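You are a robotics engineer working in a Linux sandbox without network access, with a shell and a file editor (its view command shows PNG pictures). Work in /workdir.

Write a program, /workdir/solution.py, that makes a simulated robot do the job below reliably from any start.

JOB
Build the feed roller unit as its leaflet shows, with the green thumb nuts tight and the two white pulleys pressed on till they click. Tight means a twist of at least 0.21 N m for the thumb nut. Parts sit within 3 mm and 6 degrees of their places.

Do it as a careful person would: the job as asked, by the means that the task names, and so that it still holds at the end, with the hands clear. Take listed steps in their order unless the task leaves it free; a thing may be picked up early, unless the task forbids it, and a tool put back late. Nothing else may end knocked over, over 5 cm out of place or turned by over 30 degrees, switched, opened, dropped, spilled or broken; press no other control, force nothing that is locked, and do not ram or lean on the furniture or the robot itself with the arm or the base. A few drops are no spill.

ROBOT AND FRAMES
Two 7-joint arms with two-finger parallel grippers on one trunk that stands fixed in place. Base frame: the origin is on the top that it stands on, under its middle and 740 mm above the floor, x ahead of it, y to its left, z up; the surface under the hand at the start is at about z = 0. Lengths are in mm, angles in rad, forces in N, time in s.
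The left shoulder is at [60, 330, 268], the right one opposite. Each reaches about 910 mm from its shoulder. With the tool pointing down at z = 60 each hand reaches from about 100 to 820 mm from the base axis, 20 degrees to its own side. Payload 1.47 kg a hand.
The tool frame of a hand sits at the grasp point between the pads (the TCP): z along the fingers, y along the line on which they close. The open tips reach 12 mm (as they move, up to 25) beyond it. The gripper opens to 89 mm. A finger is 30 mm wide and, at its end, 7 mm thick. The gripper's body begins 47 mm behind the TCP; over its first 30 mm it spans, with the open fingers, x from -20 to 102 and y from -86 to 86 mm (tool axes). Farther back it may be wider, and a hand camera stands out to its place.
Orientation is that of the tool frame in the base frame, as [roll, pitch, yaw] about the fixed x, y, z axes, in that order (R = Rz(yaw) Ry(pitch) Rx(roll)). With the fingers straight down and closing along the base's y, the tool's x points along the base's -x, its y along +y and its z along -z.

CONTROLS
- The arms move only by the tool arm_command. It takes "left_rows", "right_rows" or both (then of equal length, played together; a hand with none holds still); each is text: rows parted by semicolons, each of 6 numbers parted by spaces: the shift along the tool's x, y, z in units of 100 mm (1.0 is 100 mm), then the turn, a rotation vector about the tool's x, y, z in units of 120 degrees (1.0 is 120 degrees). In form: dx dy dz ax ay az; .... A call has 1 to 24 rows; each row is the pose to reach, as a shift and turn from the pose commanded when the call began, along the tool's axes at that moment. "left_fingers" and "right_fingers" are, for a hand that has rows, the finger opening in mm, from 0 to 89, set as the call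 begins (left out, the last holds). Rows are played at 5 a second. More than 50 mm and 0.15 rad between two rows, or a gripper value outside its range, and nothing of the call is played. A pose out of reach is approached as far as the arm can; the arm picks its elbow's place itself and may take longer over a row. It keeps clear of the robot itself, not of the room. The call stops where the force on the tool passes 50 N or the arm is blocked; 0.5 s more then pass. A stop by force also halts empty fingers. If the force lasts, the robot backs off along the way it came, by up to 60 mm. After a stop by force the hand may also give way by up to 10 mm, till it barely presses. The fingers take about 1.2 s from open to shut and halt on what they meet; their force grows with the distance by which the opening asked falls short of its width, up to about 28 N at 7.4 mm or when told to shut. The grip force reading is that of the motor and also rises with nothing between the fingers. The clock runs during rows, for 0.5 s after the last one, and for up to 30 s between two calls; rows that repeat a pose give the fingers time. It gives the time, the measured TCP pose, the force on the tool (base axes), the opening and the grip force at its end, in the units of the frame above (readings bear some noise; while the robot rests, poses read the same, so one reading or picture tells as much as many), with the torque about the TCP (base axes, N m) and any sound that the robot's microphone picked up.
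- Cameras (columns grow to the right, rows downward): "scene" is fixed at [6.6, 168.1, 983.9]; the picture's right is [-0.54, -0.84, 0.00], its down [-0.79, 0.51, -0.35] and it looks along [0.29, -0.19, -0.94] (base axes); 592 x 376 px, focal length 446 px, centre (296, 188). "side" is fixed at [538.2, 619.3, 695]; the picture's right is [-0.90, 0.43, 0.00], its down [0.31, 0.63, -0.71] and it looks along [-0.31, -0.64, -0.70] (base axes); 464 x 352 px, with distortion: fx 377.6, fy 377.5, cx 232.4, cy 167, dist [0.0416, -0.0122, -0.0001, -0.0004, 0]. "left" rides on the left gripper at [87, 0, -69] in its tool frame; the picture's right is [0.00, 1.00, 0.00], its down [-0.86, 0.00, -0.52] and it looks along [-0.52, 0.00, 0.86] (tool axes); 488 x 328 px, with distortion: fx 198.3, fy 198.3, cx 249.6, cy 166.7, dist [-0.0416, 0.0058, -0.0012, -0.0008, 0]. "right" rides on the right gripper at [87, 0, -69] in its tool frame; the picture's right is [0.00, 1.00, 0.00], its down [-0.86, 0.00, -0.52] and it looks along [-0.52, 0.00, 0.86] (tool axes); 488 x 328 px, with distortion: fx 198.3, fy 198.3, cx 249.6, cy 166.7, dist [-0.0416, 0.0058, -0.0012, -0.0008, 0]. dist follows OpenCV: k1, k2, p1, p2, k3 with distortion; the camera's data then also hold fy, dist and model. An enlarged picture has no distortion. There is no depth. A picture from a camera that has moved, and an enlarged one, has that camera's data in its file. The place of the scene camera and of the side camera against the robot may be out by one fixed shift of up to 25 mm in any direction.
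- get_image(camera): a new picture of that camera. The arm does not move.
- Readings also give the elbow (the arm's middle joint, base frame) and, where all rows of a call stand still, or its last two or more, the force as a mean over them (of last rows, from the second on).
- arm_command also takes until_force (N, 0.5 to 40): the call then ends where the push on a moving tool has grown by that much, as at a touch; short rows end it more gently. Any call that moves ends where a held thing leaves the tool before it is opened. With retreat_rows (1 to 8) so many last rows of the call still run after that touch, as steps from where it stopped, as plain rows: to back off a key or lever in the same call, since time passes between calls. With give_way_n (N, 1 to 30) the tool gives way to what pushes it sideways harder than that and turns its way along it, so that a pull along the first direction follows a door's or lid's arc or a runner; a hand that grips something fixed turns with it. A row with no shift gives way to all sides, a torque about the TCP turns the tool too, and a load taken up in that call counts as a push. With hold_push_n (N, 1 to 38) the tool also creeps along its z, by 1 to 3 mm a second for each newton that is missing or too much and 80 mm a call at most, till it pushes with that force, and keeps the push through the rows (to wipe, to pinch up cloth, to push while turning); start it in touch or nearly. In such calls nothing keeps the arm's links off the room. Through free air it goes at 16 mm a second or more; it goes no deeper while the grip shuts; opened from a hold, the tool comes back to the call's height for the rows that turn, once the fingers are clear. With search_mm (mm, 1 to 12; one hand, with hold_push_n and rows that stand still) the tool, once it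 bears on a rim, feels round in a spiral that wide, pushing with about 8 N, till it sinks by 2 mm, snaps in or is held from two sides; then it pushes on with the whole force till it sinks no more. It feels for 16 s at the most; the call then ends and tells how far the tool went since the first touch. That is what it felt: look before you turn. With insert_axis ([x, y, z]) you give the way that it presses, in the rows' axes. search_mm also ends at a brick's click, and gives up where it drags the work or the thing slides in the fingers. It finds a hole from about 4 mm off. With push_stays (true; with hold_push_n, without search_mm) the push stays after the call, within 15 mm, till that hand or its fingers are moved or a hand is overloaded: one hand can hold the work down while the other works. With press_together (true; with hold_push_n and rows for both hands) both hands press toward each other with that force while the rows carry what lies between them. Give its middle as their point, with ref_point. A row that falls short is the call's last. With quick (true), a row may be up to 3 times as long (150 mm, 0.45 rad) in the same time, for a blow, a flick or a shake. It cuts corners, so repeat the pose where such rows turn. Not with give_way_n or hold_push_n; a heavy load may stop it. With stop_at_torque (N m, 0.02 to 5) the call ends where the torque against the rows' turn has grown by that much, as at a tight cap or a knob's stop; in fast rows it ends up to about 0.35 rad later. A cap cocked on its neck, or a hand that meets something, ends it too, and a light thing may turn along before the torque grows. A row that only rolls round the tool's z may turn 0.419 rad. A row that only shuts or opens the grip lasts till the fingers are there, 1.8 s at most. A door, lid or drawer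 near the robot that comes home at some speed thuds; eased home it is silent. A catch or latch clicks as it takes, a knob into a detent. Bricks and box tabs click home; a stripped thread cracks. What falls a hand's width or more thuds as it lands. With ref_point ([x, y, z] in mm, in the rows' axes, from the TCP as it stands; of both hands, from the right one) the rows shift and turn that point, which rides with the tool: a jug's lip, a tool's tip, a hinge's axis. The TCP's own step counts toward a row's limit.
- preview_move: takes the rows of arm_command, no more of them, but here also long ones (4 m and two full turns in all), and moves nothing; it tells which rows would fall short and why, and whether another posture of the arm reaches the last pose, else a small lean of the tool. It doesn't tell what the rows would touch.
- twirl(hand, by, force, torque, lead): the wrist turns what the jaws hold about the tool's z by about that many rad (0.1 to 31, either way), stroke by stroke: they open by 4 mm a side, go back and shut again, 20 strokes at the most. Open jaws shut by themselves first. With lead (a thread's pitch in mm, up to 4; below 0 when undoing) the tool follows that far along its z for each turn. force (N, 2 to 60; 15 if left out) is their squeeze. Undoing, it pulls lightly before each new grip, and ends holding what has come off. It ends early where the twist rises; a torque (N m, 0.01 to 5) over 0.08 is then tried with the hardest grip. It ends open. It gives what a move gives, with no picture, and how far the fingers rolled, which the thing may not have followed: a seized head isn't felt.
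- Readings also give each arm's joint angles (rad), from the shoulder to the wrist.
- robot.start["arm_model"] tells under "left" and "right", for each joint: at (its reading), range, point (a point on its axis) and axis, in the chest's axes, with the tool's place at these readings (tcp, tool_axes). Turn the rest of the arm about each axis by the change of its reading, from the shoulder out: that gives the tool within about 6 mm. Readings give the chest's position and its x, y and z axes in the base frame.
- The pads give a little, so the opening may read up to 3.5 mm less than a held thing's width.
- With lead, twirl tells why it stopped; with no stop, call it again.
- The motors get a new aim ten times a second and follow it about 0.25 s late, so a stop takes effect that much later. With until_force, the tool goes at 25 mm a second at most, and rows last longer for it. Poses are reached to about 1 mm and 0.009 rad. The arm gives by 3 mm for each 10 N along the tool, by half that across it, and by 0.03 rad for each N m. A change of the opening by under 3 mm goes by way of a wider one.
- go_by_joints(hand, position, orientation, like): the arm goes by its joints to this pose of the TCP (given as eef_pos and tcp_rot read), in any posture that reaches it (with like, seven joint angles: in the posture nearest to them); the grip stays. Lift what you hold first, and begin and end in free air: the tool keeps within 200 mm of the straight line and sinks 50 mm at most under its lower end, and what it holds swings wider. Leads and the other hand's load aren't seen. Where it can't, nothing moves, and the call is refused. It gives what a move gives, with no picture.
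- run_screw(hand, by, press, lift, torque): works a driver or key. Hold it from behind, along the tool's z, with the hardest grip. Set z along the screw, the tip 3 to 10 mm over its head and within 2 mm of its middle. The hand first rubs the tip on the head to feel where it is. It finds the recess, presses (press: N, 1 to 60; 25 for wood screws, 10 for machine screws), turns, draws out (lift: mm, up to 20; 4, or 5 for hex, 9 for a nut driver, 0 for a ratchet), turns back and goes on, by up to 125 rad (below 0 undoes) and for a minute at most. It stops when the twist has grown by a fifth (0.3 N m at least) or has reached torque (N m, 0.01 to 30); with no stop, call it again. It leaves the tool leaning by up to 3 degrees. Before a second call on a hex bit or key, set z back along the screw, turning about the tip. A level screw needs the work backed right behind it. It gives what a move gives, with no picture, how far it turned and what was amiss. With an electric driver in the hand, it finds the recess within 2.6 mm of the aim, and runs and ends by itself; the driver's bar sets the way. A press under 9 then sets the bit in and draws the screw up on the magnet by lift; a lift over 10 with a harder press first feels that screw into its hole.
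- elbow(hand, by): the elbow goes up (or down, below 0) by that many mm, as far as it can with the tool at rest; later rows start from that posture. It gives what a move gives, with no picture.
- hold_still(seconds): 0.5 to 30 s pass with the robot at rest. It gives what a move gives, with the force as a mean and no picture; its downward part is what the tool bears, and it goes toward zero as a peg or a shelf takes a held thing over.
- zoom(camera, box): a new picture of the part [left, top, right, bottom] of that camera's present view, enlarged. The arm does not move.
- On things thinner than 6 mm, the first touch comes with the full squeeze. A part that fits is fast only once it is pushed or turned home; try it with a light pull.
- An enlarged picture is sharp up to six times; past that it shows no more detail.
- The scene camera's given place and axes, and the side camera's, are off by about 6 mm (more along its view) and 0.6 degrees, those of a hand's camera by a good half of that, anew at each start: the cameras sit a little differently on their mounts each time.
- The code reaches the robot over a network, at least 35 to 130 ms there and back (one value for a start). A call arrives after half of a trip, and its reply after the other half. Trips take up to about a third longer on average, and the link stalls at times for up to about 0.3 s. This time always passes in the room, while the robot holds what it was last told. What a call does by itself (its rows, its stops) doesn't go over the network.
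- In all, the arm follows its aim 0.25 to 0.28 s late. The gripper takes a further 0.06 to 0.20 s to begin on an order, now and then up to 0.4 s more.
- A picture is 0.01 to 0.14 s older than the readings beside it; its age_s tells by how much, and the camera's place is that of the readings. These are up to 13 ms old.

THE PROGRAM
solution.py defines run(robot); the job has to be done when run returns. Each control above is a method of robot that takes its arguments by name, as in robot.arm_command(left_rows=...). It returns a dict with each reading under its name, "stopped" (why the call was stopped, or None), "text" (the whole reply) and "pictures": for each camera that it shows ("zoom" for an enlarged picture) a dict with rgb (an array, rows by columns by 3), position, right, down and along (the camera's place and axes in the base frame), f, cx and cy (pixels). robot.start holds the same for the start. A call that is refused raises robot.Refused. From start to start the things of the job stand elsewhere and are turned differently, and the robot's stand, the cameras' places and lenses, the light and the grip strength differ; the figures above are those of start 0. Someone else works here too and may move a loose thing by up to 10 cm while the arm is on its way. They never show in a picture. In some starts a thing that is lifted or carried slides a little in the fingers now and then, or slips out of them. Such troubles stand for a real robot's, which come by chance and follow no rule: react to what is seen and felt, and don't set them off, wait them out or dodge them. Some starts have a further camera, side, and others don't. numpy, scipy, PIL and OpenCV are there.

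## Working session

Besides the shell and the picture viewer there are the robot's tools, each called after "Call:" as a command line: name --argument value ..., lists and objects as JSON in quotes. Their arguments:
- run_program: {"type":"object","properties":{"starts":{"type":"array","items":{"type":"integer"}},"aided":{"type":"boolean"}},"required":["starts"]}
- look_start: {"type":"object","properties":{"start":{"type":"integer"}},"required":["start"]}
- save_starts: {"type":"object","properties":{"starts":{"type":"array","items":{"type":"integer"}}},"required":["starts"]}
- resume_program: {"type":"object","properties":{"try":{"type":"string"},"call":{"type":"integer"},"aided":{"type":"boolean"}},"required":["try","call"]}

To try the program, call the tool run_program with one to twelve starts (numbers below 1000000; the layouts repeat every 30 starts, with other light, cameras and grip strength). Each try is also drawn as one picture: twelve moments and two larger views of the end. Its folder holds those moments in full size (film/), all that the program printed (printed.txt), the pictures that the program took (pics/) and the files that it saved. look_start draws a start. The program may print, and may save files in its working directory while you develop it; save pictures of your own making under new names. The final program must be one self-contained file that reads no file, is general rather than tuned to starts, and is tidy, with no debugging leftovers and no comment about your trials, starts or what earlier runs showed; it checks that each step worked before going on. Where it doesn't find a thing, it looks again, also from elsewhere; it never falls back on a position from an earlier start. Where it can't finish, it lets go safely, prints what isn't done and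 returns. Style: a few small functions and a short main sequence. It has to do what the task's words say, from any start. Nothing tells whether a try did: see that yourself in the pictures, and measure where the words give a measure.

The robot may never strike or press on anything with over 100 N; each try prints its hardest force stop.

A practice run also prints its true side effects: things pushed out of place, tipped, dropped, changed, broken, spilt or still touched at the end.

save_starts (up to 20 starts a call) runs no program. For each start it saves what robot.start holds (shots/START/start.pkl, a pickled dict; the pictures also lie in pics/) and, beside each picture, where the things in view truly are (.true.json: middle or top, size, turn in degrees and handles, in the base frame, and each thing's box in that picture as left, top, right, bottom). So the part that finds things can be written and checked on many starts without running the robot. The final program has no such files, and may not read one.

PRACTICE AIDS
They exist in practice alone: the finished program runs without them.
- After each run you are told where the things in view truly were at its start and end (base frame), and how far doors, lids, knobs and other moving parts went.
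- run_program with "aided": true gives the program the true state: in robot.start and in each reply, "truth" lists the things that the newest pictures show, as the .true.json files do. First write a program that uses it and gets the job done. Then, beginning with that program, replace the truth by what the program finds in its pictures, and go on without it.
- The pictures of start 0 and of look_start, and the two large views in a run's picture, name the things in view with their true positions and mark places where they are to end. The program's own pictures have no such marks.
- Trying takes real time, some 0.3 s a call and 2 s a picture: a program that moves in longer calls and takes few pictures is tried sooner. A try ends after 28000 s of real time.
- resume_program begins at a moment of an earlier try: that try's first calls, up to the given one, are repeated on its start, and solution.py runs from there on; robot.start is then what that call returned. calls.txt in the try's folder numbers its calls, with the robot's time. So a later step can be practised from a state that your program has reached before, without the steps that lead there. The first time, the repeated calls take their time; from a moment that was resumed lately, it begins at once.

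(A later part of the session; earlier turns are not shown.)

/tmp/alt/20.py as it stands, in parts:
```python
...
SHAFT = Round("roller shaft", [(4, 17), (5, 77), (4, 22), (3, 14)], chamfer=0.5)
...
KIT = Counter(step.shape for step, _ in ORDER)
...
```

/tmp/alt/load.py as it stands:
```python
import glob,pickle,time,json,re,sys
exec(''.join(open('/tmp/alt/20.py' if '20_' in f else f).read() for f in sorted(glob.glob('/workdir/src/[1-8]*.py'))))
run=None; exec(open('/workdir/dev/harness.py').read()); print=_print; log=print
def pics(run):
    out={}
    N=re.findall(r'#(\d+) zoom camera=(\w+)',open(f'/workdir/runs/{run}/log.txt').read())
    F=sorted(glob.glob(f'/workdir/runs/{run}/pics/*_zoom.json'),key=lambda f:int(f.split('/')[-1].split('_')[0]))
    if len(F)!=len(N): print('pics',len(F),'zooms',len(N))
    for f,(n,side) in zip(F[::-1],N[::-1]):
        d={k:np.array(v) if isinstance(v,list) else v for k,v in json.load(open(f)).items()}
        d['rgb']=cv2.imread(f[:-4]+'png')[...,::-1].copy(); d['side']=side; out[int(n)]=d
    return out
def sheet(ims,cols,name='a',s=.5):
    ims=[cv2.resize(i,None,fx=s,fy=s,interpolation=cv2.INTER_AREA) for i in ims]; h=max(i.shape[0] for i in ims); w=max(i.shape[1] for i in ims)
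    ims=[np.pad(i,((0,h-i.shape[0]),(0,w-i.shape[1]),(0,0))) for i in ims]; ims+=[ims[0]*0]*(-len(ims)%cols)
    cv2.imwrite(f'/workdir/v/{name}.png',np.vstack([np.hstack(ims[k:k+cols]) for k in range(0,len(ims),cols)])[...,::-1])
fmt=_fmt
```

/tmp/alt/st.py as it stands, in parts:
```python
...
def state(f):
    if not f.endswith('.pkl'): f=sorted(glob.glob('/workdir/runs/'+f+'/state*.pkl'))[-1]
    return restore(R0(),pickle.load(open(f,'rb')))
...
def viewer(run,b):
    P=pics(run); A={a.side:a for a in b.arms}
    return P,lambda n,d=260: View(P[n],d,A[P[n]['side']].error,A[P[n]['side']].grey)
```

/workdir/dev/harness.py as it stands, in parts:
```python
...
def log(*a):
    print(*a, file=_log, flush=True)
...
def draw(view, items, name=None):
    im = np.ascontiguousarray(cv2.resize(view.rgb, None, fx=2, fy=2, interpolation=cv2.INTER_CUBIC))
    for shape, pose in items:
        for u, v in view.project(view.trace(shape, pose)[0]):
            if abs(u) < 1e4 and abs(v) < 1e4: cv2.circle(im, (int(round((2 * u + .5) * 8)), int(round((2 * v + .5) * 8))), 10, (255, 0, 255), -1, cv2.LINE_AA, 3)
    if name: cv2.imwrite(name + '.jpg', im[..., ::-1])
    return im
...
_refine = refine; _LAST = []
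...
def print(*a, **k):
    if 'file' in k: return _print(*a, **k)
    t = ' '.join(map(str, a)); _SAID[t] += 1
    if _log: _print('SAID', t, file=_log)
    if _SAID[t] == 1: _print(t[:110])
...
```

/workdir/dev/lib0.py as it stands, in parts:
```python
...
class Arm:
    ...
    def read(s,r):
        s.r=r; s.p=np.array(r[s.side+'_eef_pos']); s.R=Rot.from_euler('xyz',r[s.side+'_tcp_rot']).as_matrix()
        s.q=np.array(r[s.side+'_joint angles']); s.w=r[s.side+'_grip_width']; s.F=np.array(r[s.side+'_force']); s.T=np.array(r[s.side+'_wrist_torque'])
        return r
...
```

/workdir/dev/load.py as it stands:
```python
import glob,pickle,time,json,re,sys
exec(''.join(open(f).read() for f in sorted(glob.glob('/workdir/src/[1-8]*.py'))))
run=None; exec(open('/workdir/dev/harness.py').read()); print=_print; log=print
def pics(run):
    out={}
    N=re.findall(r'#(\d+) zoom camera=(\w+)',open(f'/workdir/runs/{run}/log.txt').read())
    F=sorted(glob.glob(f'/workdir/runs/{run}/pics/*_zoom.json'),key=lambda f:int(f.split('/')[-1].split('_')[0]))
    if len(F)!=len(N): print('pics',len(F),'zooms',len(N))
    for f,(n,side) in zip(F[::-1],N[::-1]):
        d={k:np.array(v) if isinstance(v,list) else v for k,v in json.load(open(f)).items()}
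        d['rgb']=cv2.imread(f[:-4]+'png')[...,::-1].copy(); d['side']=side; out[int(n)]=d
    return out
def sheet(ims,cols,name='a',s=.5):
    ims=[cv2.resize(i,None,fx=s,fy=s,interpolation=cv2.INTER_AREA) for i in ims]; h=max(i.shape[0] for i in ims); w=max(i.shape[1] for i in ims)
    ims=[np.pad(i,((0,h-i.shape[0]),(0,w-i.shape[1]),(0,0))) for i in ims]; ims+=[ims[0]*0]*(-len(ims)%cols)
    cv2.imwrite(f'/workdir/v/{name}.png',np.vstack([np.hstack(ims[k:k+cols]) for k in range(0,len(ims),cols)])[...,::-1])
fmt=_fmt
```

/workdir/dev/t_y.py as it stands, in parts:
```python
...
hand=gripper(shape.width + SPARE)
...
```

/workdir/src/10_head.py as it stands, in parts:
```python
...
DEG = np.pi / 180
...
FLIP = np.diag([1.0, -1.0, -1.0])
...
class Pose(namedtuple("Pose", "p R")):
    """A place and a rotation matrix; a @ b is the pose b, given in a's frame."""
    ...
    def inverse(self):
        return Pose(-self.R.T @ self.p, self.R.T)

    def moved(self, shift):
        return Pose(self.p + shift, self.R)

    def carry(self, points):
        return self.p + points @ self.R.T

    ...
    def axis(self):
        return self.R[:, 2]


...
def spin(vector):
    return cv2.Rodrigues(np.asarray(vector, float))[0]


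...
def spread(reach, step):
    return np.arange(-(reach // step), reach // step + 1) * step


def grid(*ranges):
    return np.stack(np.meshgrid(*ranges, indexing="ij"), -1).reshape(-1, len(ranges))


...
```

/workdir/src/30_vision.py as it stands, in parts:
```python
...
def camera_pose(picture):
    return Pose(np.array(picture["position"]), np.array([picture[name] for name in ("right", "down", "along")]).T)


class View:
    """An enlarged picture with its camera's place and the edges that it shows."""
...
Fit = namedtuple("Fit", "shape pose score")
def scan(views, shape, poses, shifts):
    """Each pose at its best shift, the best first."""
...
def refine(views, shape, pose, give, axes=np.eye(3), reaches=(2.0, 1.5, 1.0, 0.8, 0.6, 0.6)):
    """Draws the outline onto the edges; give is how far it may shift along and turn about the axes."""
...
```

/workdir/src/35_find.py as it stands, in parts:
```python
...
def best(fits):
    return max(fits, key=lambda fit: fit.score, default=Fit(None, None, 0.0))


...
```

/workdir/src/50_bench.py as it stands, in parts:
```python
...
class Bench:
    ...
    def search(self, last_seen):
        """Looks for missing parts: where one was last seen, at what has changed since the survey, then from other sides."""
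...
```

```bash
cd /workdir; d=runs/025_start32; sed -n '418,445p;498,522p;683,708p' $d/log.txt | cut -c1-250
```

```text
>> clasp shaft [383.2 -48.2  73.3] t0/-67 s0.59 grip 0.6 left pitch 0 tool [383.3 -48.3 105.5] tilt 0 yaw -72 held [ 0.   0.  32.2]
  #309 go_by_joints hand=left position=[383.29 -48.29 213.67] orientation=[ 3.14  0.   -1.26] -> t573 p [384.1, -48.4, 214.0] F [-0.5, -0.2, -0.4] T [-0.02, 0.02, 0.0] w 30.9 0.0  
  #310 arm_command left_rows=2:[ 0.1  -0.01 23.19  0.    0.    0.  ] -> t574 p [383.1, -47.6, 190.5] F [-0.4, 0.3, -0.8] T [-0.02, -0.01, 0.01] w 30.9 0.0  
  #311 arm_command left_rows=1:[0. 0. 0. 0. 0. 0.] left_fingers=18.0 -> t575 p [383.1, -47.6, 190.6] F [0.1, -0.4, -0.2] T [0.03, 0.01, 0.01] w 18.1 0.2  
  #312 zoom camera=left box=[154  80 344 207]
  #313 arm_command until_force=6 left_rows=6:[ 0.19 -0.15 65.    0.    0.    0.  ] -> t578 p [383.5, -48.0, 125.2] F [0.6, 0.5, 0.0] T [0.01, 0.05, -0.03] w 18.1 0.0  
  #314 arm_command until_force=6 left_rows=4:[ 0.08  0.   20.    0.    0.    0.  ] -> t580 p [383.8, -47.0, 105.0] F [0.1, 0.5, -0.8] T [-0.03, 0.01, 0.01] w 18.1 0.0  
  #315 arm_command left_rows=1:[0. 0. 0. 0. 0. 0.] left_fingers=0.0 -> t581 p [383.2, -48.1, 106.2] F [-2.4, -1.0, 1.1] T [-0.06, 0.12, -0.02] w 10.0 28.2  
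   fits clasp shaft [383.3 -48.   73.3] t0/-67 s0.69
== clasp -> None cpu0 #315
  #316 arm_command left_rows=4:[ -0.1    0.01 -25.     0.     0.     0.  ] -> t582 p [384.1, -47.4, 130.2] F [0.4, 0.5, -0.9] T [-0.01, -0.02, -0.01] w 10.0 28.1  
  #317 arm_command left_rows=5:[  -0.6     0.05 -143.25    0.      0.      0.  ] -> t584 p [383.0, -48.5, 272.9] F [-0.2, -0.2, -1.0] T [0.0, -0.01, 0.01] w 10.0 27.5  
  #318 go_by_joints hand=left position=[ 263.35 -172.37  273.73] orientation=[-3.14  0.   -1.99] -> t586 p [263.2, -173.1, 273.7] F [-0.3, 0.0, -1.3] T [-0.02, 0.0, 0.0] w 10.0 28.3  
  #319 arm_command left_rows=2:[ 0.    0.   20.02  0.    0.    0.  ] -> t587 p [264.1, -172.0, 253.5] F [-0.1, 0.2, -0.3] T [0.0, 0.0, -0.01] w 10.0 27.7  
  #320 zoom camera=left box=[ 89  91 409 306]
   fits in_hand [shaft [ 263.6 -172.6  221.8] t0/-108 s0.43 | shaft [ 263.  -174.8  222.2] t20/-114 s0.49]
   held [ 1.    0.   31.71] -> [-0.39  0.17 -0.  ] [-0.   -0.56 -0.  ]
  #321 arm_command until_force=8 left_rows=7:[  0.08  -0.17 125.01   0.     0.56   0.  ] -> t593 p [264.6, -172.2, 128.3] F [1.2, -0.3, -0.9] T [-0.03, 0.02, 0.01] w 10.0 27.4  
  #322 arm_command until_force=5 give_way_n=1.5 left_rows=6:[-0.17  0.   17.    0.    0.    0.  ] -> t594 p [264.5, -172.7, 121.1] F [-0.3, -0.4, 0.5] T [-0.01, 0.01, 0.0] w 10.0 28.1 stopped in row 5: F changed by as much as was asked; the commanded
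  #323 arm_command until_force=8 left_rows=1:[ 0.34  1.02 -8.   -0.02 -0.13  0.1 ] -> t595 p [263.5, -171.8, 129.1] F [0.8, 0.2, 0.0] T [0.01, -0.02, 0.03] w 10.0 28.0  
  #324 arm_command until_force=5 give_way_n=1.5 left_rows=6:[-0.17  0.   17.    0.    0.    0.  ] -> t597 p [263.9, -172.6, 120.9] F [-0.9, -0.4, -0.3] T [0.0, 0.02, 0.0] w 10.0 27.9 stopped in row 6: F changed by as much as was asked; the commanded 
  #325 arm_command until_force=8 left_rows=1:[-0.85 -0.16 -8.01  0.09 -0.13  0.1 ] -> t598 p [264.4, -172.1, 128.8] F [0.0, 0.0, 0.2] T [0.0, 0.0, 0.02] w 10.0 28.1  
  #326 arm_command until_force=5 give_way_n=1.5 left_rows=6:[-0.17  0.   17.    0.    0.    0.  ] -> t599 p [264.3, -172.6, 120.9] F [-0.5, 0.3, -0.1] T [-0.01, 0.03, 0.01] w 10.0 28.3 stopped in row 6: F changed by as much as was asked; the commande
  #327 arm_command until_force=8 left_rows=1:[-0.54  1.61 -8.    0.09 -0.13  0.1 ] -> t600 p [263.2, -171.6, 129.0] F [-0.2, 0.0, -0.1] T [-0.01, -0.02, -0.01] w 10.0 28.2  
  #328 arm_command until_force=5 give_way_n=1.5 left_rows=6:[-0.17  0.   17.    0.    0.    0.  ] -> t602 p [263.6, -171.7, 121.1] F [-0.3, 0.8, 1.0] T [0.05, 0.01, 0.01] w 10.0 27.8 stopped in row 5: F changed by as much as was asked; the commanded 
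  #329 arm_command until_force=8 left_rows=1:[ 1.38  0.9  -7.98  0.09 -0.13  0.1 ] -> t603 p [262.3, -172.3, 129.6] F [0.2, 0.5, -1.2] T [0.01, 0.03, -0.04] w 10.0 28.0  
  #330 arm_command until_force=5 give_way_n=1.5 left_rows=6:[-0.17  0.   17.    0.    0.    0.  ] -> t604 p [262.2, -172.8, 120.9] F [-0.6, 0.4, 0.0] T [0.01, 0.03, 0.01] w 10.0 28.7 stopped in row 6: F changed by as much as was asked; the commanded 
  #331 arm_command until_force=8 left_rows=1:[ 0.51 -1.15 -8.    0.09 -0.13  0.1 ] -> t606 p [263.3, -172.6, 128.7] F [0.1, 0.1, -1.0] T [-0.02, 0.01, 0.03] w 10.0 27.7  
   fits inspect shaft [ 262.9 -174.    82.4] t0/-78 s0.21
  #380 go_by_joints hand=left position=[ 263.47 -172.51  273.75] orientation=[-3.14 -0.01 -1.99] -> t672 p [263.4, -172.7, 274.4] F [-0.5, -0.2, -1.4] T [-0.02, 0.0, 0.01] w 10.0 28.6  
  #381 arm_command left_rows=2:[-0.19  0.   20.04  0.    0.    0.  ] -> t672 p [263.4, -172.6, 255.0] F [-0.6, 0.6, -1.2] T [0.0, 0.02, 0.0] w 10.0 28.4  
  #382 zoom camera=left box=[ 90  91 409 306]
   fits in_hand [shaft [ 262.7 -173.9  223.3] t0/-118 s0.31 | shaft [ 262.3 -174.6  224. ] t23/-114 s0.49]
   held [ 0.61  0.17 31.71] -> [ 1.46  0.06 -0.69] [  0.02 -22.87   0.  ]
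  #383 arm_command until_force=8 left_rows=7:[-14.56  -0.06 128.92  -0.02  22.87  -0.  ] -> t679 p [268.5, -160.1, 124.7] F [0.4, -0.8, -0.6] T [-0.02, -0.01, 0.01] w 10.0 27.4  
  #384 arm_command until_force=5 give_way_n=1.5 left_rows=6:[-6.76 -0.01 15.6   0.    0.   -0.  ] -> t680 p [269.0, -160.9, 116.6] F [0.0, 0.8, -0.4] T [0.01, 0.02, 0.0] w 10.0 27.6 stopped in row 6: F changed by as much as was asked; the commanded p
  #385 arm_command until_force=8 left_rows=1:[ 2.75  0.23 -7.53 -0.29  0.1  -0.12] -> t682 p [268.9, -160.7, 123.9] F [-0.1, -0.8, -1.6] T [0.03, -0.01, 0.01] w 10.0 27.9  
  #386 arm_command until_force=5 give_way_n=1.5 left_rows=6:[-6.76 -0.01 15.6   0.    0.    0.  ] -> t684 p [269.2, -161.4, 116.6] F [-0.2, 0.4, 1.3] T [0.06, 0.02, 0.01] w 10.0 28.4 stopped in row 5: F changed by as much as was asked; the commanded 
  #387 arm_command until_force=8 left_rows=1:[ 1.45  0.02 -8.09 -0.24  0.1  -0.23] -> t685 p [269.2, -159.2, 123.9] F [-0.1, 0.9, -0.6] T [-0.02, 0.01, -0.01] w 10.0 27.7  
  #388 arm_command until_force=5 give_way_n=1.5 left_rows=6:[-6.76 -0.01 15.6   0.    0.    0.  ] -> t686 p [270.1, -159.8, 116.4] F [0.2, -0.3, 0.5] T [0.02, -0.04, 0.0] w 10.0 27.8 stopped in row 5: F changed by as much as was asked; the commanded 
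  #389 arm_command until_force=8 left_rows=1:[ 3.28  1.59 -7.31 -0.3   0.05 -0.23] -> t687 p [268.0, -158.6, 124.4] F [-0.5, -0.2, 0.1] T [0.03, 0.0, 0.0] w 10.0 27.8  
  #390 arm_command until_force=5 give_way_n=1.5 left_rows=6:[-6.76 -0.01 15.6   0.    0.    0.  ] -> t689 p [267.8, -159.1, 116.5] F [-0.3, 0.7, 0.4] T [-0.02, 0.01, 0.0] w 10.0 27.6 stopped in row 5: F changed by as much as was asked; the commanded 
  #391 arm_command until_force=8 left_rows=1:[ 4.27 -0.43 -6.87  0.23  0.05  0.03] -> t690 p [267.6, -160.3, 124.9] F [-0.3, 0.0, 0.5] T [0.0, -0.01, 0.03] w 10.0 27.9  
  #392 arm_command until_force=5 give_way_n=1.5 left_rows=6:[-6.76 -0.01 15.6   0.    0.    0.  ] -> t691 p [267.3, -161.5, 116.4] F [-0.8, 0.5, 3.2] T [-0.02, 0.08, 0.01] w 10.0 27.8 stopped in row 6: F changed by as much as was asked; the commanded
  #393 arm_command until_force=8 left_rows=1:[ 2.71 -1.13 -7.55  0.27  0.1  -0.07] -> t692 p [269.1, -160.9, 124.7] F [0.0, -0.3, -0.4] T [0.01, 0.02, 0.0] w 10.0 27.9  
  #394 arm_command until_force=5 give_way_n=1.5 left_rows=6:[-6.76 -0.01 15.6   0.    0.    0.  ] -> t694 p [269.2, -160.8, 116.1] F [-0.9, 1.2, 0.6] T [0.0, -0.01, 0.0] w 10.0 27.7 stopped in row 5: F changed by as much as was asked; the commanded p
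  #395 arm_command until_force=8 left_rows=1:[ 3.15 -0.73 -7.36  0.17  0.05  0.03] -> t694 p [269.7, -161.5, 124.3] F [-0.8, 0.9, -0.7] T [0.03, -0.02, -0.01] w 10.0 28.1  
  #396 arm_command until_force=5 give_way_n=1.5 left_rows=6:[-6.76 -0.01 15.6   0.    0.    0.  ] -> t696 p [270.6, -162.4, 115.5] F [-0.9, 0.1, -0.1] T [0.03, -0.03, 0.02] w 10.0 28.0 stopped in row 6: F changed by as much as was asked; the commande
  #397 arm_command until_force=8 left_rows=1:[ 2.08  2.38 -7.8   0.23  0.1   0.03] -> t698 p [268.1, -161.2, 124.5] F [0.6, 0.0, -0.6] T [-0.02, -0.01, 0.01] w 10.0 28.0  
  #398 arm_command until_force=5 give_way_n=1.5 left_rows=6:[-6.76 -0.01 15.6   0.    0.    0.  ] -> t700 p [268.3, -161.2, 106.8] F [-0.2, -0.8, -0.5] T [0.01, 0.02, -0.03] w 10.0 28.0  
== enter left [ 268.9 -160.4   99.6] ax[ -9.3 -20.8 -52.6] 17.00 -> True cpu0 #398
  #399 arm_command left_rows=1:[0. 0. 0. 0. 0. 0.] left_fingers=19.0 -> t701 p [268.3, -161.1, 106.9] F [0.4, 0.2, 0.0] T [0.01, -0.01, 0.0] w 18.5 0.0  
  #400 arm_command left_rows=4:[ 11.92   0.01 -27.53   0.     0.     0.  ] -> t702 p [269.2, -160.3, 136.9] F [-0.2, 0.5, -0.2] T [-0.05, -0.02, 0.01] w 18.5 0.1  
>> clasp shaft [ 268.8 -128.3   21.1] t90/57 s0.58 grip 10.0 left pitch 30 tool [289.6 -96.1  42.6] tilt 60 yaw -123 held [ 0.5  0.  43.9]
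  #517 arm_command right_rows=3:[  0.     0.   -72.65   0.     0.     0.  ] -> t950 p [296.9, -128.3, 330.7] F [0.3, -0.2, 0.1] T [-0.02, 0.01, 0.03] w 18.7 0.1  
  #518 go_by_joints hand=right position=[ 110. -810.  400.] orientation=[-3.14  0.   -1.4 ] -> t954 p [110.9, -809.5, 400.1] F [0.2, 0.7, -0.8] T [-0.02, 0.03, -0.01] w 18.7 0.0  
  #519 go_by_joints hand=left position=[353.62   2.84 333.96] orientation=[-3.14 -0.4  -2.14] -> t958 p [354.1, 3.7, 333.9] F [-0.1, 0.8, -0.5] T [-0.01, 0.01, 0.01] w 18.5 0.1  
  #520 arm_command left_rows=5:[108.53  -0.01  45.89   0.    37.13  -0.  ] -> t960 p [290.1, -95.9, 334.1] F [0.3, 0.7, 1.4] T [-0.02, 0.01, 0.0] w 18.5 0.2  
  #521 arm_command left_rows=11:[-178.82    0.01  103.02    0.      0.      0.  ] -> t963 p [290.4, -95.0, 127.2] F [0.1, -0.3, 0.1] T [-0.02, 0.02, -0.03] w 18.5 0.0  
  #522 arm_command left_rows=1:[0. 0. 0. 0. 0. 0.] left_fingers=18.0 -> t964 p [290.1, -95.1, 127.3] F [0.4, -0.3, -0.2] T [0.02, 0.05, 0.01] w 17.5 0.2  
  #523 zoom camera=left box=[160 157 339 277]
  #524 arm_command until_force=6 left_rows=6:[-56.77  -2.67  31.66   0.     0.     0.  ] -> t968 p [292.4, -96.4, 62.2] F [-0.2, 0.5, -0.5] T [-0.03, 0.0, 0.02] w 17.5 0.0  
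  #525 arm_command until_force=6 left_rows=4:[-17.33   0.     9.98   0.     0.     0.  ] -> t969 p [292.4, -96.8, 42.9] F [-0.4, 0.3, -0.2] T [-0.01, -0.02, -0.01] w 17.5 0.0  
  #526 arm_command left_rows=1:[0. 0. 0. 0. 0. 0.] left_fingers=0.0 -> t970 p [292.4, -96.8, 42.9] F [-0.4, 0.4, -0.3] T [0.01, 0.03, 0.02] w 9.9 28.1  
   fits clasp shaft [ 271.6 -129.    21.1] t90/57 s0.65
== clasp -> None cpu0 #526
  #527 arm_command left_rows=4:[ 21.66  -0.   -12.48   0.     0.     0.  ] -> t972 p [293.1, -96.4, 67.5] F [0.3, -0.5, 0.4] T [0.04, -0.02, 0.0] w 9.9 28.0  
  #528 arm_command left_rows=8:[ 193.02   -0.01 -111.2     0.      0.      0.  ] -> t974 p [292.0, -95.9, 289.9] F [0.2, -0.8, -0.2] T [0.01, -0.04, 0.0] w 9.9 27.9  
  #529 arm_command left_rows=5:[ -58.82    0.   -102.1    -0.    -37.13    0.  ] -> t976 p [356.5, 2.3, 290.0] F [0.1, 0.1, -0.5] T [0.02, -0.03, -0.01] w 9.9 28.0  
  #530 go_by_joints hand=left position=[ 311.77 -202.11  290.35] orientation=[3.14 0.4  0.11] -> t980 p [311.6, -202.4, 290.3] F [0.6, -0.1, -1.0] T [-0.03, 0.0, -0.03] w 9.9 27.7  
  #531 arm_command left_rows=1:[-25.16   0.    10.64  -0.    -7.08   0.  ] -> t981 p [285.3, -205.1, 290.8] F [0.9, -0.8, 0.2] T [-0.01, 0.03, 0.04] w 9.9 28.1  
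  #532 arm_command left_rows=2:[15.    0.   25.98  0.    0.    0.  ] -> t982 p [284.8, -206.1, 261.0] F [-0.8, -0.2, -0.8] T [-0.03, -0.05, 0.0] w 9.9 28.2  
  #533 zoom camera=left box=[102  88 397 287]
   fits in_hand [shaft [ 264.3 -208.2  222. ] t0/-57 s0.35 | shaft [ 258.7 -209.3  228.3] t27/6 s0.45]
   held [ 0.33 -0.   44.08] -> [-6.72  0.46 -2.57] [  0.02 -27.3   -0.  ]
  #534 arm_command until_force=8 left_rows=7:[ 49.46  -0.48 112.52  -0.02  27.3    0.  ] -> t988 p [271.2, -206.7, 138.4] F [0.0, 0.3, -1.5] T [0.0, -0.02, 0.02] w 9.9 27.9  
  #535 arm_command until_force=5 give_way_n=1.5 left_rows=6:[ 0.8  -0.01 16.98  0.    0.    0.  ] -> t990 p [270.6, -206.1, 120.3] F [0.4, 0.1, -0.6] T [0.0, -0.03, 0.03] w 9.9 27.5  
== enter left [ 271.2 -205.9  113.2] ax[ -2.7  -0.3 -57.2] 17.00 -> True cpu0 #535
  #536 arm_command left_rows=1:[0. 0. 0. 0. 0. 0.] left_fingers=18.9 -> t991 p [271.8, -206.6, 120.4] F [-1.1, -0.2, 0.6] T [0.0, 0.03, -0.02] w 18.7 0.0  
```

```bash
cd /workdir; python3 - <<'EOF'
import re,glob,numpy as np
for f in sorted(glob.glob('runs/02[0135]_start*/log.txt')):
    L=open(f).read().split('\n')
    for i,l in enumerate(L):
        if l.startswith('   held'):
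            v=[np.array(x.split(),float) for x in re.findall(r'\[([^\]]*)\]',l)]
            if len(v)<3: continue
            prev=L[i-1]; n=[re.match(r'  #(\d+)',x) for x in L[i-3:i]]; n=[m.group(1) for m in n if m]
            sc=re.findall(r's(\d\.\d+)',prev); name=re.search(r'in_hand \[?(\w+)',prev)
            if np.abs(v[1]).max()>2.3 or np.abs(v[2]).max()>2.5 or (sc and float(sc[0])<0.47):
                print(f.split('/')[1],n[-1:],name and name.group(1),sc,v[0].round(0),v[1].round(1),v[2].round(0))
EOF
```

```text
020_start11 ['511'] shaft ['0.44', '0.63'] [17. -0. 31.] [-2.5  0.   3. ] [ -0. -11.   0.]
020_start13 ['379'] sleeve ['0.67', '0.67'] [ 4.  0. 29.] [-2.4  0.1 -0. ] [-0.  0.  0.]
020_start21 ['744'] pillar ['0.46', '0.53'] [-0. -0. 46.] [-0.5 -0.4  0. ] [ 0. -0.  0.]
020_start21 ['770'] plate ['0.43', '0.55'] [ 0. -0. 23.] [-0.  -1.2  0.5] [-0. -0.  0.]
020_start21 ['879'] bush ['0.42', '0.56'] [-7.  0. 24.] [-2.  -0.6 -0.6] [-0. -5. -0.]
020_start3 ['284'] bush ['0.65', '0.65'] [-1. -0. 27.] [ 2.4 -0.2  0. ] [-0. -0. -0.]
020_start5 ['281'] shaft ['0.45', '0.45'] [ 0.  0. 33.] [-1.9 -0.7  0. ] [-0. -0. -0.]
020_start8 ['492'] sleeve ['0.50', '0.60'] [ 0. -0. 23.] [-0.4  0.4 -0. ] [0. 6. 0.]
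020_start9 ['342'] roller ['0.81', '0.84'] [ 0.  0. 24.] [-2.7  0.1  0. ] [ 0. -0.  0.]
021_start1 ['317'] shaft ['0.43', '0.43'] [-0.  0. 32.] [-0.7  0.8  0. ] [-0.  0.  0.]
021_start12 ['354'] roller ['0.46', '0.56'] [-0. -0. 24.] [-0.2 -0.9  2.2] [-0. -2. -0.]
021_start13 ['1112'] nut ['0.48', '0.59'] [ 1.  0. 25.] [-0.   0.2 -0. ] [ 0.  3. -0.]
021_start25 ['399'] sleeve ['0.71', '0.73'] [-0.  0. 28.] [2.5 0.6 0. ] [ 0. -0.  0.]
021_start3 ['480'] roller ['0.71', '0.71'] [ 0.  0. 24.] [ 2.4 -0.3  0. ] [-0. -0. -0.]
021_start3 ['606'] pulley ['0.49', '0.67'] [10.  0. 24.] [-0.3 -0.4  1.4] [-0. -4.  0.]
021_start3 ['881'] pulley ['0.71', '0.71'] [-1.  0. 23.] [ 2.4 -0.3  0. ] [-0.  0.  0.]
021_start5 ['327'] bush ['0.41', '0.52'] [ 2. -0. 27.] [-0.6  0.5 -2.7] [ 0. -4.  0.]
021_start5 ['423'] shaft ['0.35', '0.43'] [ 1.  0. 32.] [0. 0. 0.] [0. 0. 0.]
021_start5 ['800'] bush ['0.49', '0.61'] [-0.  0. 27.] [ 0.  -0.5 -2.8] [-0. -0. -0.]
021_start8 ['775'] bush ['0.49', '0.61'] [-8.  0. 27.] [ 1.6 -0.   3.2] [ 0. 12. -0.]
021_start8 ['1014'] pulley ['0.42', '0.78'] [-0.  0. 24.] [-0.3  0.3 -5. ] [ 0. -4.  0.]
023_start16 ['322'] bush ['0.44', '0.49'] [-1. -1. 27.] [-1.3  0.1  0. ] [0. 0. 0.]
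023_start16 ['456'] bush ['0.40', '0.46'] [-1. -1. 26.] [-1.2  0.2  0. ] [0. 0. 0.]
023_start16 ['800'] shaft ['0.46', '0.52'] [-5. -0. 24.] [ 0.8 -0.5  0. ] [ 0.  0. -0.]
023_start17 ['328'] bush ['0.70', '0.70'] [ 1. -0. 27.] [-2.4 -0.3  0. ] [-0. -0. -0.]
023_start17 ['608'] bush ['0.45', '0.78'] [ 1. -0. 27.] [ 0.3 -0.4  4.4] [-0.  2.  0.]
023_start17 ['748'] bush ['0.49', '0.75'] [ 4. -0. 27.] [1.  0.2 2.6] [ 0.  9. -0.]
025_start32 ['320'] shaft ['0.43', '0.49'] [ 1.  0. 32.] [-0.4  0.2 -0. ] [-0. -1. -0.]
025_start32 ['382'] shaft ['0.31', '0.49'] [ 1.  0. 32.] [ 1.5  0.1 -0.7] [  0. -23.   0.]
025_start32 ['533'] shaft ['0.35', '0.45'] [ 0. -0. 44.] [-6.7  0.5 -2.6] [  0. -27.  -0.]
025_start32 ['732'] roller ['0.45', '0.52'] [-0.  0. 29.] [-0.5 -0.4  0. ] [-0.  0.  0.]
025_start32 ['756'] sleeve ['0.42', '0.52'] [-0. -0. 28.] [ 5.1 -0.  -0.9] [ -0. -28.  -0.]
025_start41 ['575'] roller ['0.45', '0.60'] [-5. -0. 28.] [5.2 0.2 0.9] [ 0. 13. -0.]
025_start41 ['701'] nut ['0.45', '0.71'] [ 0. -0. 24.] [0.2 0.4 3.7] [ 0.  1. -0.]
025_start42 ['268'] shaft ['0.37', '0.43'] [-1. -0. 32.] [0. 0. 0.] [0. 0. 0.]
025_start42 ['300'] shaft ['0.42', '0.44'] [-0. -0. 33.] [-1.3 -0.5 -0. ] [ 0. -0.  0.]
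025_start44 ['284'] shaft ['0.42', '0.56'] [ 0.  0. 32.] [-3.8 -0.5  0. ] [-0. -0. -0.]
025_start45 ['277'] bush ['0.78', '0.78'] [ 0. -0. 26.] [ 2.5 -0.2  0. ] [-0. -0. -0.]
025_start45 ['306'] bush ['0.64', '0.64'] [ 0. -0. 27.] [ 2.4  0.1 -0. ] [-0. -0. -0.]
025_start45 ['490'] sleeve ['0.44', '0.54'] [-0. -0. 31.] [ 0.4  0.3 -1.1] [-0.  2. -0.]
025_start45 ['535'] sleeve ['0.43', '0.61'] [-11.   0.  23.] [4.8 0.2 0.9] [-0.  6.  0.]
025_start45 ['628'] pillar ['0.56', '0.56'] [ 1. -0. 47.] [ 2.4  0.5 -0. ] [-0. -0. -0.]
025_start45 ['681'] plate ['0.43', '0.62'] [-0.  0. 22.] [0.  0.6 3.1] [-0. -0.  0.]
025_start46 ['781'] nut ['0.49', '0.59'] [-1.  0. 25.] [ 0.6  0.3 -0.1] [ 0.  6. -0.]
025_start47 ['373'] roller ['0.73', '0.73'] [ 0. -0. 24.] [ 2.4 -0.2  0. ] [-0. -0. -0.]
025_start52 ['359'] sleeve ['0.42', '0.58'] [-0.  0. 28.] [1.6 0.3 0.5] [-0. 11. -0.]
025_start52 ['561'] plate ['0.43', '0.54'] [-0.  0. 22.] [-0.   0.7  2.6] [ 0.  0. -0.]
025_start54 ['511'] roller ['0.44', '0.81'] [-0. -0. 24.] [ 0.  -0.   2.9] [-0. -1. -0.]
025_start55 ['392'] roller ['0.66', '0.66'] [-0. -0. 24.] [ 2.4 -0.3  0. ] [-0. -0. -0.]
025_start55 ['440'] sleeve ['0.68', '0.76'] [-0.  0. 28.] [-3.  -0.2 -0. ] [-0. -2. -0.]
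```

```bash
cd /workdir; cat > dev/t_hand.py <<'EOF'
from st import *
def case(run,n,cache={}):
    if run not in cache:
        b=state(run); cache[run]=(b,*viewer(run,b))
    b,P,V=cache[run]
    arm={a.side:a for a in b.arms}[P[n]['side']]
    tool=camera_pose(P[n])@arm.mount.inverse()
    return arm,tool,V(n,100)
if __name__=='__main__':
  ims=[]
  for run,n,hz,pitch in (('025_start32',320,31.7,0),('025_start32',382,31.7,0),('025_start32',533,44,30),('025_start32',504,32,0),('020_start11',511,31,None)):
    if pitch is None: continue
    arm,tool,view=case(run,n)
    pose=tool@Pose(np.array([.5,0,hz]),spin(Y*pitch*DEG)@FLIP); axes=tool.R
    t=time.time(); fits=[]
    pivot=Pose(tool.carry(Z*20),axes)
    for turn in spread(0.7,0.03):
      for x in spread(9,3):
        for z in spread(9,3):
          p=(pivot@Pose(np.array([x,0,z]),spin(Y*turn))@pivot.inverse()@pose)
          fits.append(_refine([view],SHAFT,p,(2,.5,2,.003,.02,.003),axes))
    fits.sort(key=lambda f:-f.score); kept=[]
    for f in fits:
        h=tool.inverse()@f.pose; a=np.arctan2(-h.axis[0],-h.axis[2])/DEG
        key=np.r_[h.p,a]
        if all(np.abs(key-k).max()>2 for k,_ in kept): kept.append((key,f))
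        if len(kept)>5: break
    print(n,time.time()-t)
    for k,f in kept: print('  ',k.round(1),round(f.score,3))
    ims+= [draw(view,[(SHAFT,f.pose)])[:,380:600] for k,f in kept[:2]]
  sheet(ims,8,s=1)
EOF
PYTHONPATH=dev python3 dev/t_hand.py; grep -A14 "#756 zoom" runs/025_start32/log.txt | cut -c1-200
```

```text
  #756 zoom camera=left box=[168 148 331 258]
   fits in_hand [sleeve [ 264.8 -189.5  172.4] t0/-13 s0.42 | sleeve [ 265.5 -195.   173.3] t28/-78 s0.52]
   held [-0.02 -0.   28.24] -> [ 5.12 -0.03 -0.94] [ -0.   -27.69  -0.  ]
  #757 arm_command until_force=8 left_rows=4:[-17.22   0.04  18.44   0.    27.69   0.  ] -> t1411 p [261.1, -173.6, 182.3] F [-0.7, 0.0, 0.9] T [0.05, 0.0, 0.01] w 17.5 28.0  
  #758 arm_command until_force=5 give_way_n=1.5 left_rows=6:[-7.9   0.   15.05  0.    0.    0.  ] -> t1413 p [260.8, -174.0, 167.1] F [-0.1, 0.8, 3.0] T [-0.04, 0.01, -0.03] w 17.5 27.8  
== enter left [ 260.6 -173.6   82.8] ax[  5.6 -26.  -50.7] 91.00 -> True cpu0 #758
  #759 arm_command until_force=7 give_way_n=1.5 left_rows=18:[-32.53   0.    61.99   0.     0.     0.  ] -> t1414 p [261.5, -174.7, 166.8] F [-0.9, 1.2, 2.0] T [0.07, 0.01, 0.01] w 17.5 27.8 stopped i
  #760 arm_command until_force=7 give_way_n=1.5 left_rows=19:[-34.01   0.1   63.46   0.     0.     0.  ] -> t1415 p [262.1, -175.9, 166.8] F [0.6, 1.2, 1.2] T [0.04, 0.0, 0.02] w 17.5 27.8 stopped in 
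  #761 arm_command until_force=7 give_way_n=1.5 left_rows=19:[-34.46   0.23  63.22   0.     0.     0.  ] -> t1416 p [263.0, -177.2, 167.0] F [0.3, 0.0, 1.8] T [0.06, 0.01, 0.03] w 17.5 28.0 stopped in
  #762 arm_command until_force=7 give_way_n=1.5 left_rows=19:[-35.     0.35  63.15   0.     0.     0.  ] -> t1418 p [263.8, -178.4, 166.5] F [-0.3, 0.7, 1.1] T [0.03, 0.05, 0.01] w 17.5 28.0 stopped i
  #763 arm_command left_rows=1:[0. 0. 0. 0. 0. 0.] left_fingers=26.5 -> t1418 p [263.9, -178.4, 166.3] F [0.4, -0.3, 0.7] T [0.02, -0.02, 0.02] w 26.8 0.0  
  #764 arm_command left_rows=4:[ 14.78  -0.15 -26.11   0.     0.     0.  ] -> t1420 p [264.2, -178.9, 196.6] F [-0.2, -0.3, 0.4] T [-0.03, 0.02, -0.02] w 26.8 0.1  
  #765 arm_command left_rows=1:[ 10.28  -0.1  -18.16   0.     0.     0.  ] -> t1421 p [263.9, -178.7, 217.5] F [-0.4, 0.1, -0.4] T [0.02, 0.01, 0.0] w 26.8 0.1  
  #766 arm_command left_rows=1:[-22.17   0.22 -12.55  -0.06  -6.59  -0.  ] -> t1422 p [258.0, -154.2, 217.2] F [0.9, -0.9, -0.1] T [0.04, -0.02, -0.01] w 26.8 0.1  
  #767 go_by_joints hand=left position=[ 239.66 -191.06  252.4 ] orientation=[3.14 0.   3.14] -> t1425 p [239.1, -192.0, 251.8] F [0.0, 0.3, 0.4] T [0.0, 0.02, 0.04] w 26.8 0.1  Traceback (most recent call last):
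  File "/workdir/dev/t_hand.py", line 1, in <module>
    from st import *
  File "/workdir/dev/st.py", line 1, in <module>
    from load import *
  File "/workdir/dev/load.py", line 2, in <module>
    exec(''.join(open(f).read() for f in sorted(glob.glob('/workdir/src/[1-8]*.py'))))
    ~~~~^^^^^^^^^^^^^^^^^^^^^^^^^^^^^^^^^^^^^^^^^^^^^^^^^^^^^^^^^^^^^^^^^^^^^^^^^^^^^^
  File "<string>", line 13, in <module>
ModuleNotFoundError: No module named 'cv2'
```

```bash
cd /workdir; echo $PYTHONPATH; python3 dev/t_hand.py; sed -n '/#767 go_by/,$p' runs/025_start32/log.txt | grep -v "^  #" | head -8 | cut -c1-200
```

```text
   base plate [ 264.2 -207.3    7. ] t0/0 s0.67 shift 0.2
   fits inspect sleeve [ 264.  -190.5   60.4] t0/117 s0.69
HEIGHT short sleeve [-0.25 -0.05 -0.58]
== fit -> True cpu3 #772
>> fit short sleeve -17.00
== direct_grip sleeve [ 151.8 -526.    15.1] t0/-129 s0.92 short sleeve -17.00 [0] -> grip 5.3 right pitch 0 tool [ 151.8 -526.    43.4] tilt 0 yaw 48 held [ 0.   0.  28.3] cpu0 #772
>> clasp sleeve [ 151.8 -526.    15.1] t0/-129 s0.92 grip 5.3 right pitch 0 tool [ 151.8 -526.    43.4] tilt 0 yaw 48 held [ 0.   0.  28.3]
   fits clasp sleeve [ 151.6 -526.1   15.1] t0/-129 s0.96Traceback (most recent call last):
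  File "/workdir/dev/t_hand.py", line 21, in <module>
    fits.append(_refine([view],SHAFT,p,(2,.5,2,.003,.02,.003),axes))
                ^^^^^^^
NameError: name '_refine' is not defined. Did you mean: 'refine'?
```

```bash
cd /workdir; sed -i 's/^from st import \*/from st import *\nimport load; _refine=load._refine/' dev/t_hand.py; python3 dev/t_hand.py
```

```text
320 20.045475244522095
   [-0.5 -0.4 31.3 -0.2] 0.642
   [-2.3 -0.4 34.1  0.1] 0.614
   [-4.4 -0.4 34.2  2. ] 0.605
   [ 2.6 -0.2 31.2 -3.1] 0.603
   [ 2.6 -0.2 28.5 -1.7] 0.601
   [ 4.7 -0.1 29.  -3.8] 0.576
382 19.274388313293457
   [-3.4 -0.4 32.3 -8.9] 0.704
   [ -0.9  -0.3  29.9 -10. ] 0.632
   [-7.2 -0.3 37.1 -8.1] 0.623
   [-5.9 -0.3 34.8 -8.1] 0.611
   [-9.4 -0.3 40.5 -8.1] 0.588
   [ -2.   -0.3  28.9 -12.4] 0.587
533 19.13378071784973
   [-3.1  0.4 49.6 36.7] 0.513
   [-8.6 -0.  41.1 -0.7] 0.506
   [-11.3  -0.1  44.4   0.5] 0.504
   [-3.1  0.4 36.8 43.9] 0.494
   [ 1.8  0.4 46.  42.1] 0.49
   [ 6.   0.4 42.6 50.7] 0.487
504 19.28881072998047
   [-2.7  0.3 34.8  1.6] 0.554
   [  6.    0.4  31.8 -18.3] 0.551
   [ 0.2  0.4 32.3  0. ] 0.551
   [-10.9   0.   27.9 -27. ] 0.539
   [  6.5   0.4  31.9 -13.6] 0.534
   [  2.   -0.2  32.6 -39.3] 0.53
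```

View /workdir/v/a.png

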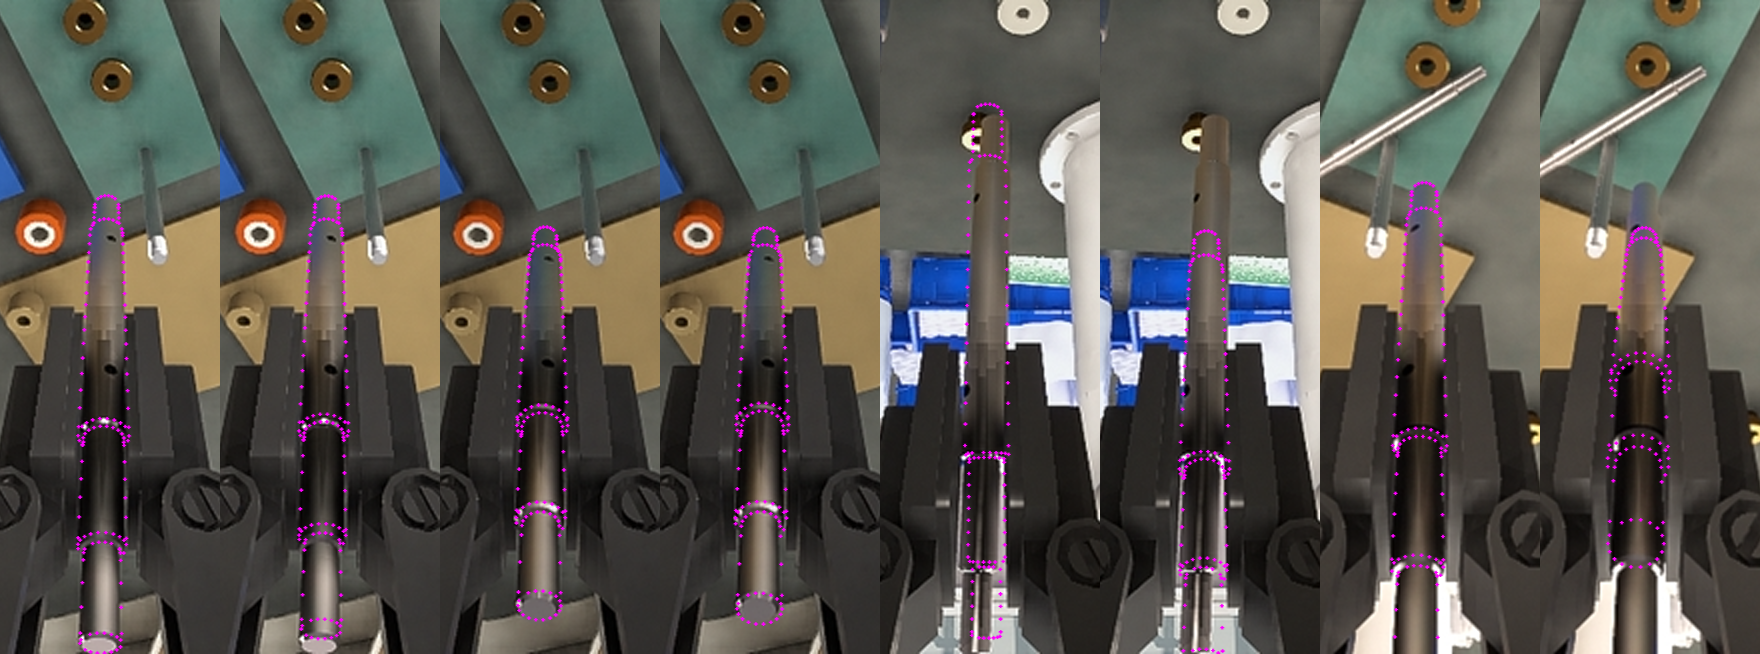

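```bash
cd /workdir; cat > dev/mk_hand.py <<'EOF'
from st import *
out=[]
for d in sorted(glob.glob('/workdir/runs/02[135]_start*')):
    run=d.split('/')[-1]
    if not glob.glob(d+'/state*'): continue
    b=state(run); P,V=viewer(run,b); L=open(d+'/log.txt').read().split('\n'); pitch=0; fresh=False; shapes={s.name.split()[-1]:s for s in KIT}
    for i,l in enumerate(L):
        if l.startswith('>> clasp'): pitch=int(re.search(r'pitch (-?\d+)',l).group(1)); fresh=True
        if l.startswith('   held') and fresh:
            fresh=False
            v=[np.array(x.split(),float) for x in re.findall(r'\[([^\]]*)\]',l)]
            n=int([m for m in (re.match(r'  #(\d+) zoom',x) for x in L[i-3:i]) if m][-1].group(1))
            name=re.search(r'in_hand \[?(\w+)',L[i-1]).group(1)
            if n not in P: continue
            arm={a.side:a for a in b.arms}[P[n]['side']]; tool=camera_pose(P[n])@arm.mount.inverse()
            # what happened next
            probes=0; ok=None; end=None
            for x in L[i+1:i+60]:
                if 'until_force=5 give' in x:
                    probes+=1; end=np.array(re.search(r' p \[([^\]]*)\]',x).group(1).split(','),float)
                if x.startswith('== enter'): ok='True' in x; break
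                if x.startswith(('SAID','>>','!!')): break
            out.append(dict(run=run,n=n,name=name,pitch=pitch,held=v[0],dp=v[1],dr=v[2],probes=probes,ok=ok,tool=tuple(tool),pic=P[n],error=arm.error,grey=arm.grey,side=arm.side))
pickle.dump(out,open('/workdir/dev/hand.pkl','wb'))
print(len(out),Counter(o['name'] for o in out))
for name in set(o['name'] for o in out): print(name,sorted(Counter((o['probes'] if o['ok'] else -1) for o in out if o['name']==name and o['ok'] is not None).items()))
EOF
python3 dev/mk_hand.py; nproc
```

```text
499 Counter({'bush': 123, 'roller': 115, 'sleeve': 56, 'shaft': 55, 'nut': 48, 'pillar': 42, 'pulley': 40, 'plate': 20})
bush [(-1, 12), (1, 56), (2, 11), (3, 5), (4, 7), (5, 4), (6, 5), (11, 1), (15, 1)]
pulley [(1, 27), (2, 4), (5, 1), (6, 1)]
plate [(1, 14), (2, 3), (4, 2), (6, 1)]
pillar [(-1, 1), (1, 38), (2, 3)]
shaft [(-1, 2), (1, 37), (2, 10), (3, 1), (5, 1), (6, 1), (10, 1)]
roller [(1, 92)]
sleeve [(1, 46), (14, 1)]
nut [(1, 27), (2, 9), (3, 1), (4, 2)]
2
```

```bash
cd /workdir; cat > dev/t_hand2.py <<'EOF'
from st import *
import load; load.refine=refine=load._refine
from multiprocessing import Pool
cv2.setNumThreads(1)
D=pickle.load(open('/workdir/dev/hand.pkl','rb')); S={s.name.split()[-1]:s for s in KIT}
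def old(view,shape,pose,tool):
    axes=tool.R
    fit = refine([view], shape, pose, (2, 0.5, 0, 0.003, 0.02, 0.003), axes)
    if fit.score < 0.5 or np.linalg.norm(fit.pose.p - pose.p) > 2.5:
        pivot = Pose(tool.carry(Z * 20), axes)
        turned = [pivot @ Pose(0 * X, spin(Y * turn)) @ pivot.inverse() @ pose for turn in spread(0.5, 0.04)]
        slid = best(refine([view], shape, rough.pose, (*give, 0.003, 0.04, 0.003), axes)
                    for way, give in ((0, (2, 0.5, 0)), (2, (0.1, 0.5, 2)))
                    for rough in scan([view], shape, turned, np.outer(spread(10, 0.5), axes[:, way]))[:4])
        fit = slid if slid.score > fit.score + 0.08 else fit
    return fit
def new(view,shape,pose,tool):
    axes=tool.R
    still=best(refine([view], shape, pose.moved(axes@s), (2, 0.5, 0, 0.003, 0.02, 0.003), axes) for s in grid(spread(1.2,1.2),spread(0.9,0.45),[0]))
    side=(still.pose.p-pose.p)@axes[:,1]
    pivot=Pose(tool.carry(Z*20),axes)
    poses=[pivot@Pose(s,spin(Y*turn))@pivot.inverse()@pose for s in grid(spread(6,3),[side],spread(6,3)) for turn in spread(0.28,0.035)]
    rough=scan([view],shape,poses,grid(spread(1.5,0.5),spread(.5,.5),[0])@axes.T)
    slid=[refine([view],shape,r.pose,(2,.5,2,.003,.04,.003),axes) for r in rough[:40]]
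    return still,slid
def desc(f,tool,shape):
    h=tool.inverse()@f.pose; return np.r_[h.p,np.arctan2(-h.axis[0],-h.axis[2])/DEG,f.score]
def job(k):
    o=D[k]; shape=S[o['name']]; tool=Pose(*o['tool']); pose=tool@Pose(o['held'],spin(Y*o['pitch']*DEG)@FLIP)
    view=View(o['pic'],((tool@Pose(np.array([87.,0,-69]),np.eye(3))).inverse().carry(pose.p))@np.array([-.52,0,.86]),o['error'],o['grey'])
    rng=np.random.default_rng(k); res=[]
    for t in range(3):
        a=rng.uniform(0,6.3); s=rng.uniform(2,5.5)*np.array([np.cos(a),0,np.sin(a)])*(t>0); turn=rng.uniform(-14,14)*DEG*(t>0)
        pivot=Pose(tool.carry(Z*20),tool.R); p=pivot@Pose(s,spin(Y*turn))@pivot.inverse()@pose
        still,slid=new(view,shape,p,tool)
        res.append(dict(prior=desc(Fit(shape,p,0),tool,shape),old=desc(old(view,shape,p,tool),tool,shape),still=desc(still,tool,shape),slid=np.array([desc(f,tool,shape) for f in slid])))
    return res
if __name__=='__main__':
    t=time.time(); K=[k for k,o in enumerate(D) if o['name'] in('shaft','plate') or o['run'].startswith('025')]
    with Pool(2) as p: R=p.map(job,K,4)
    pickle.dump(dict(zip(K,R)),open('/workdir/dev/hand_res.pkl','wb')); print(len(K),time.time()-t)
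EOF
OMP_NUM_THREADS=1 OPENBLAS_NUM_THREADS=1 timeout 570 python3 dev/t_hand2.py
```

```text
(no output)
```

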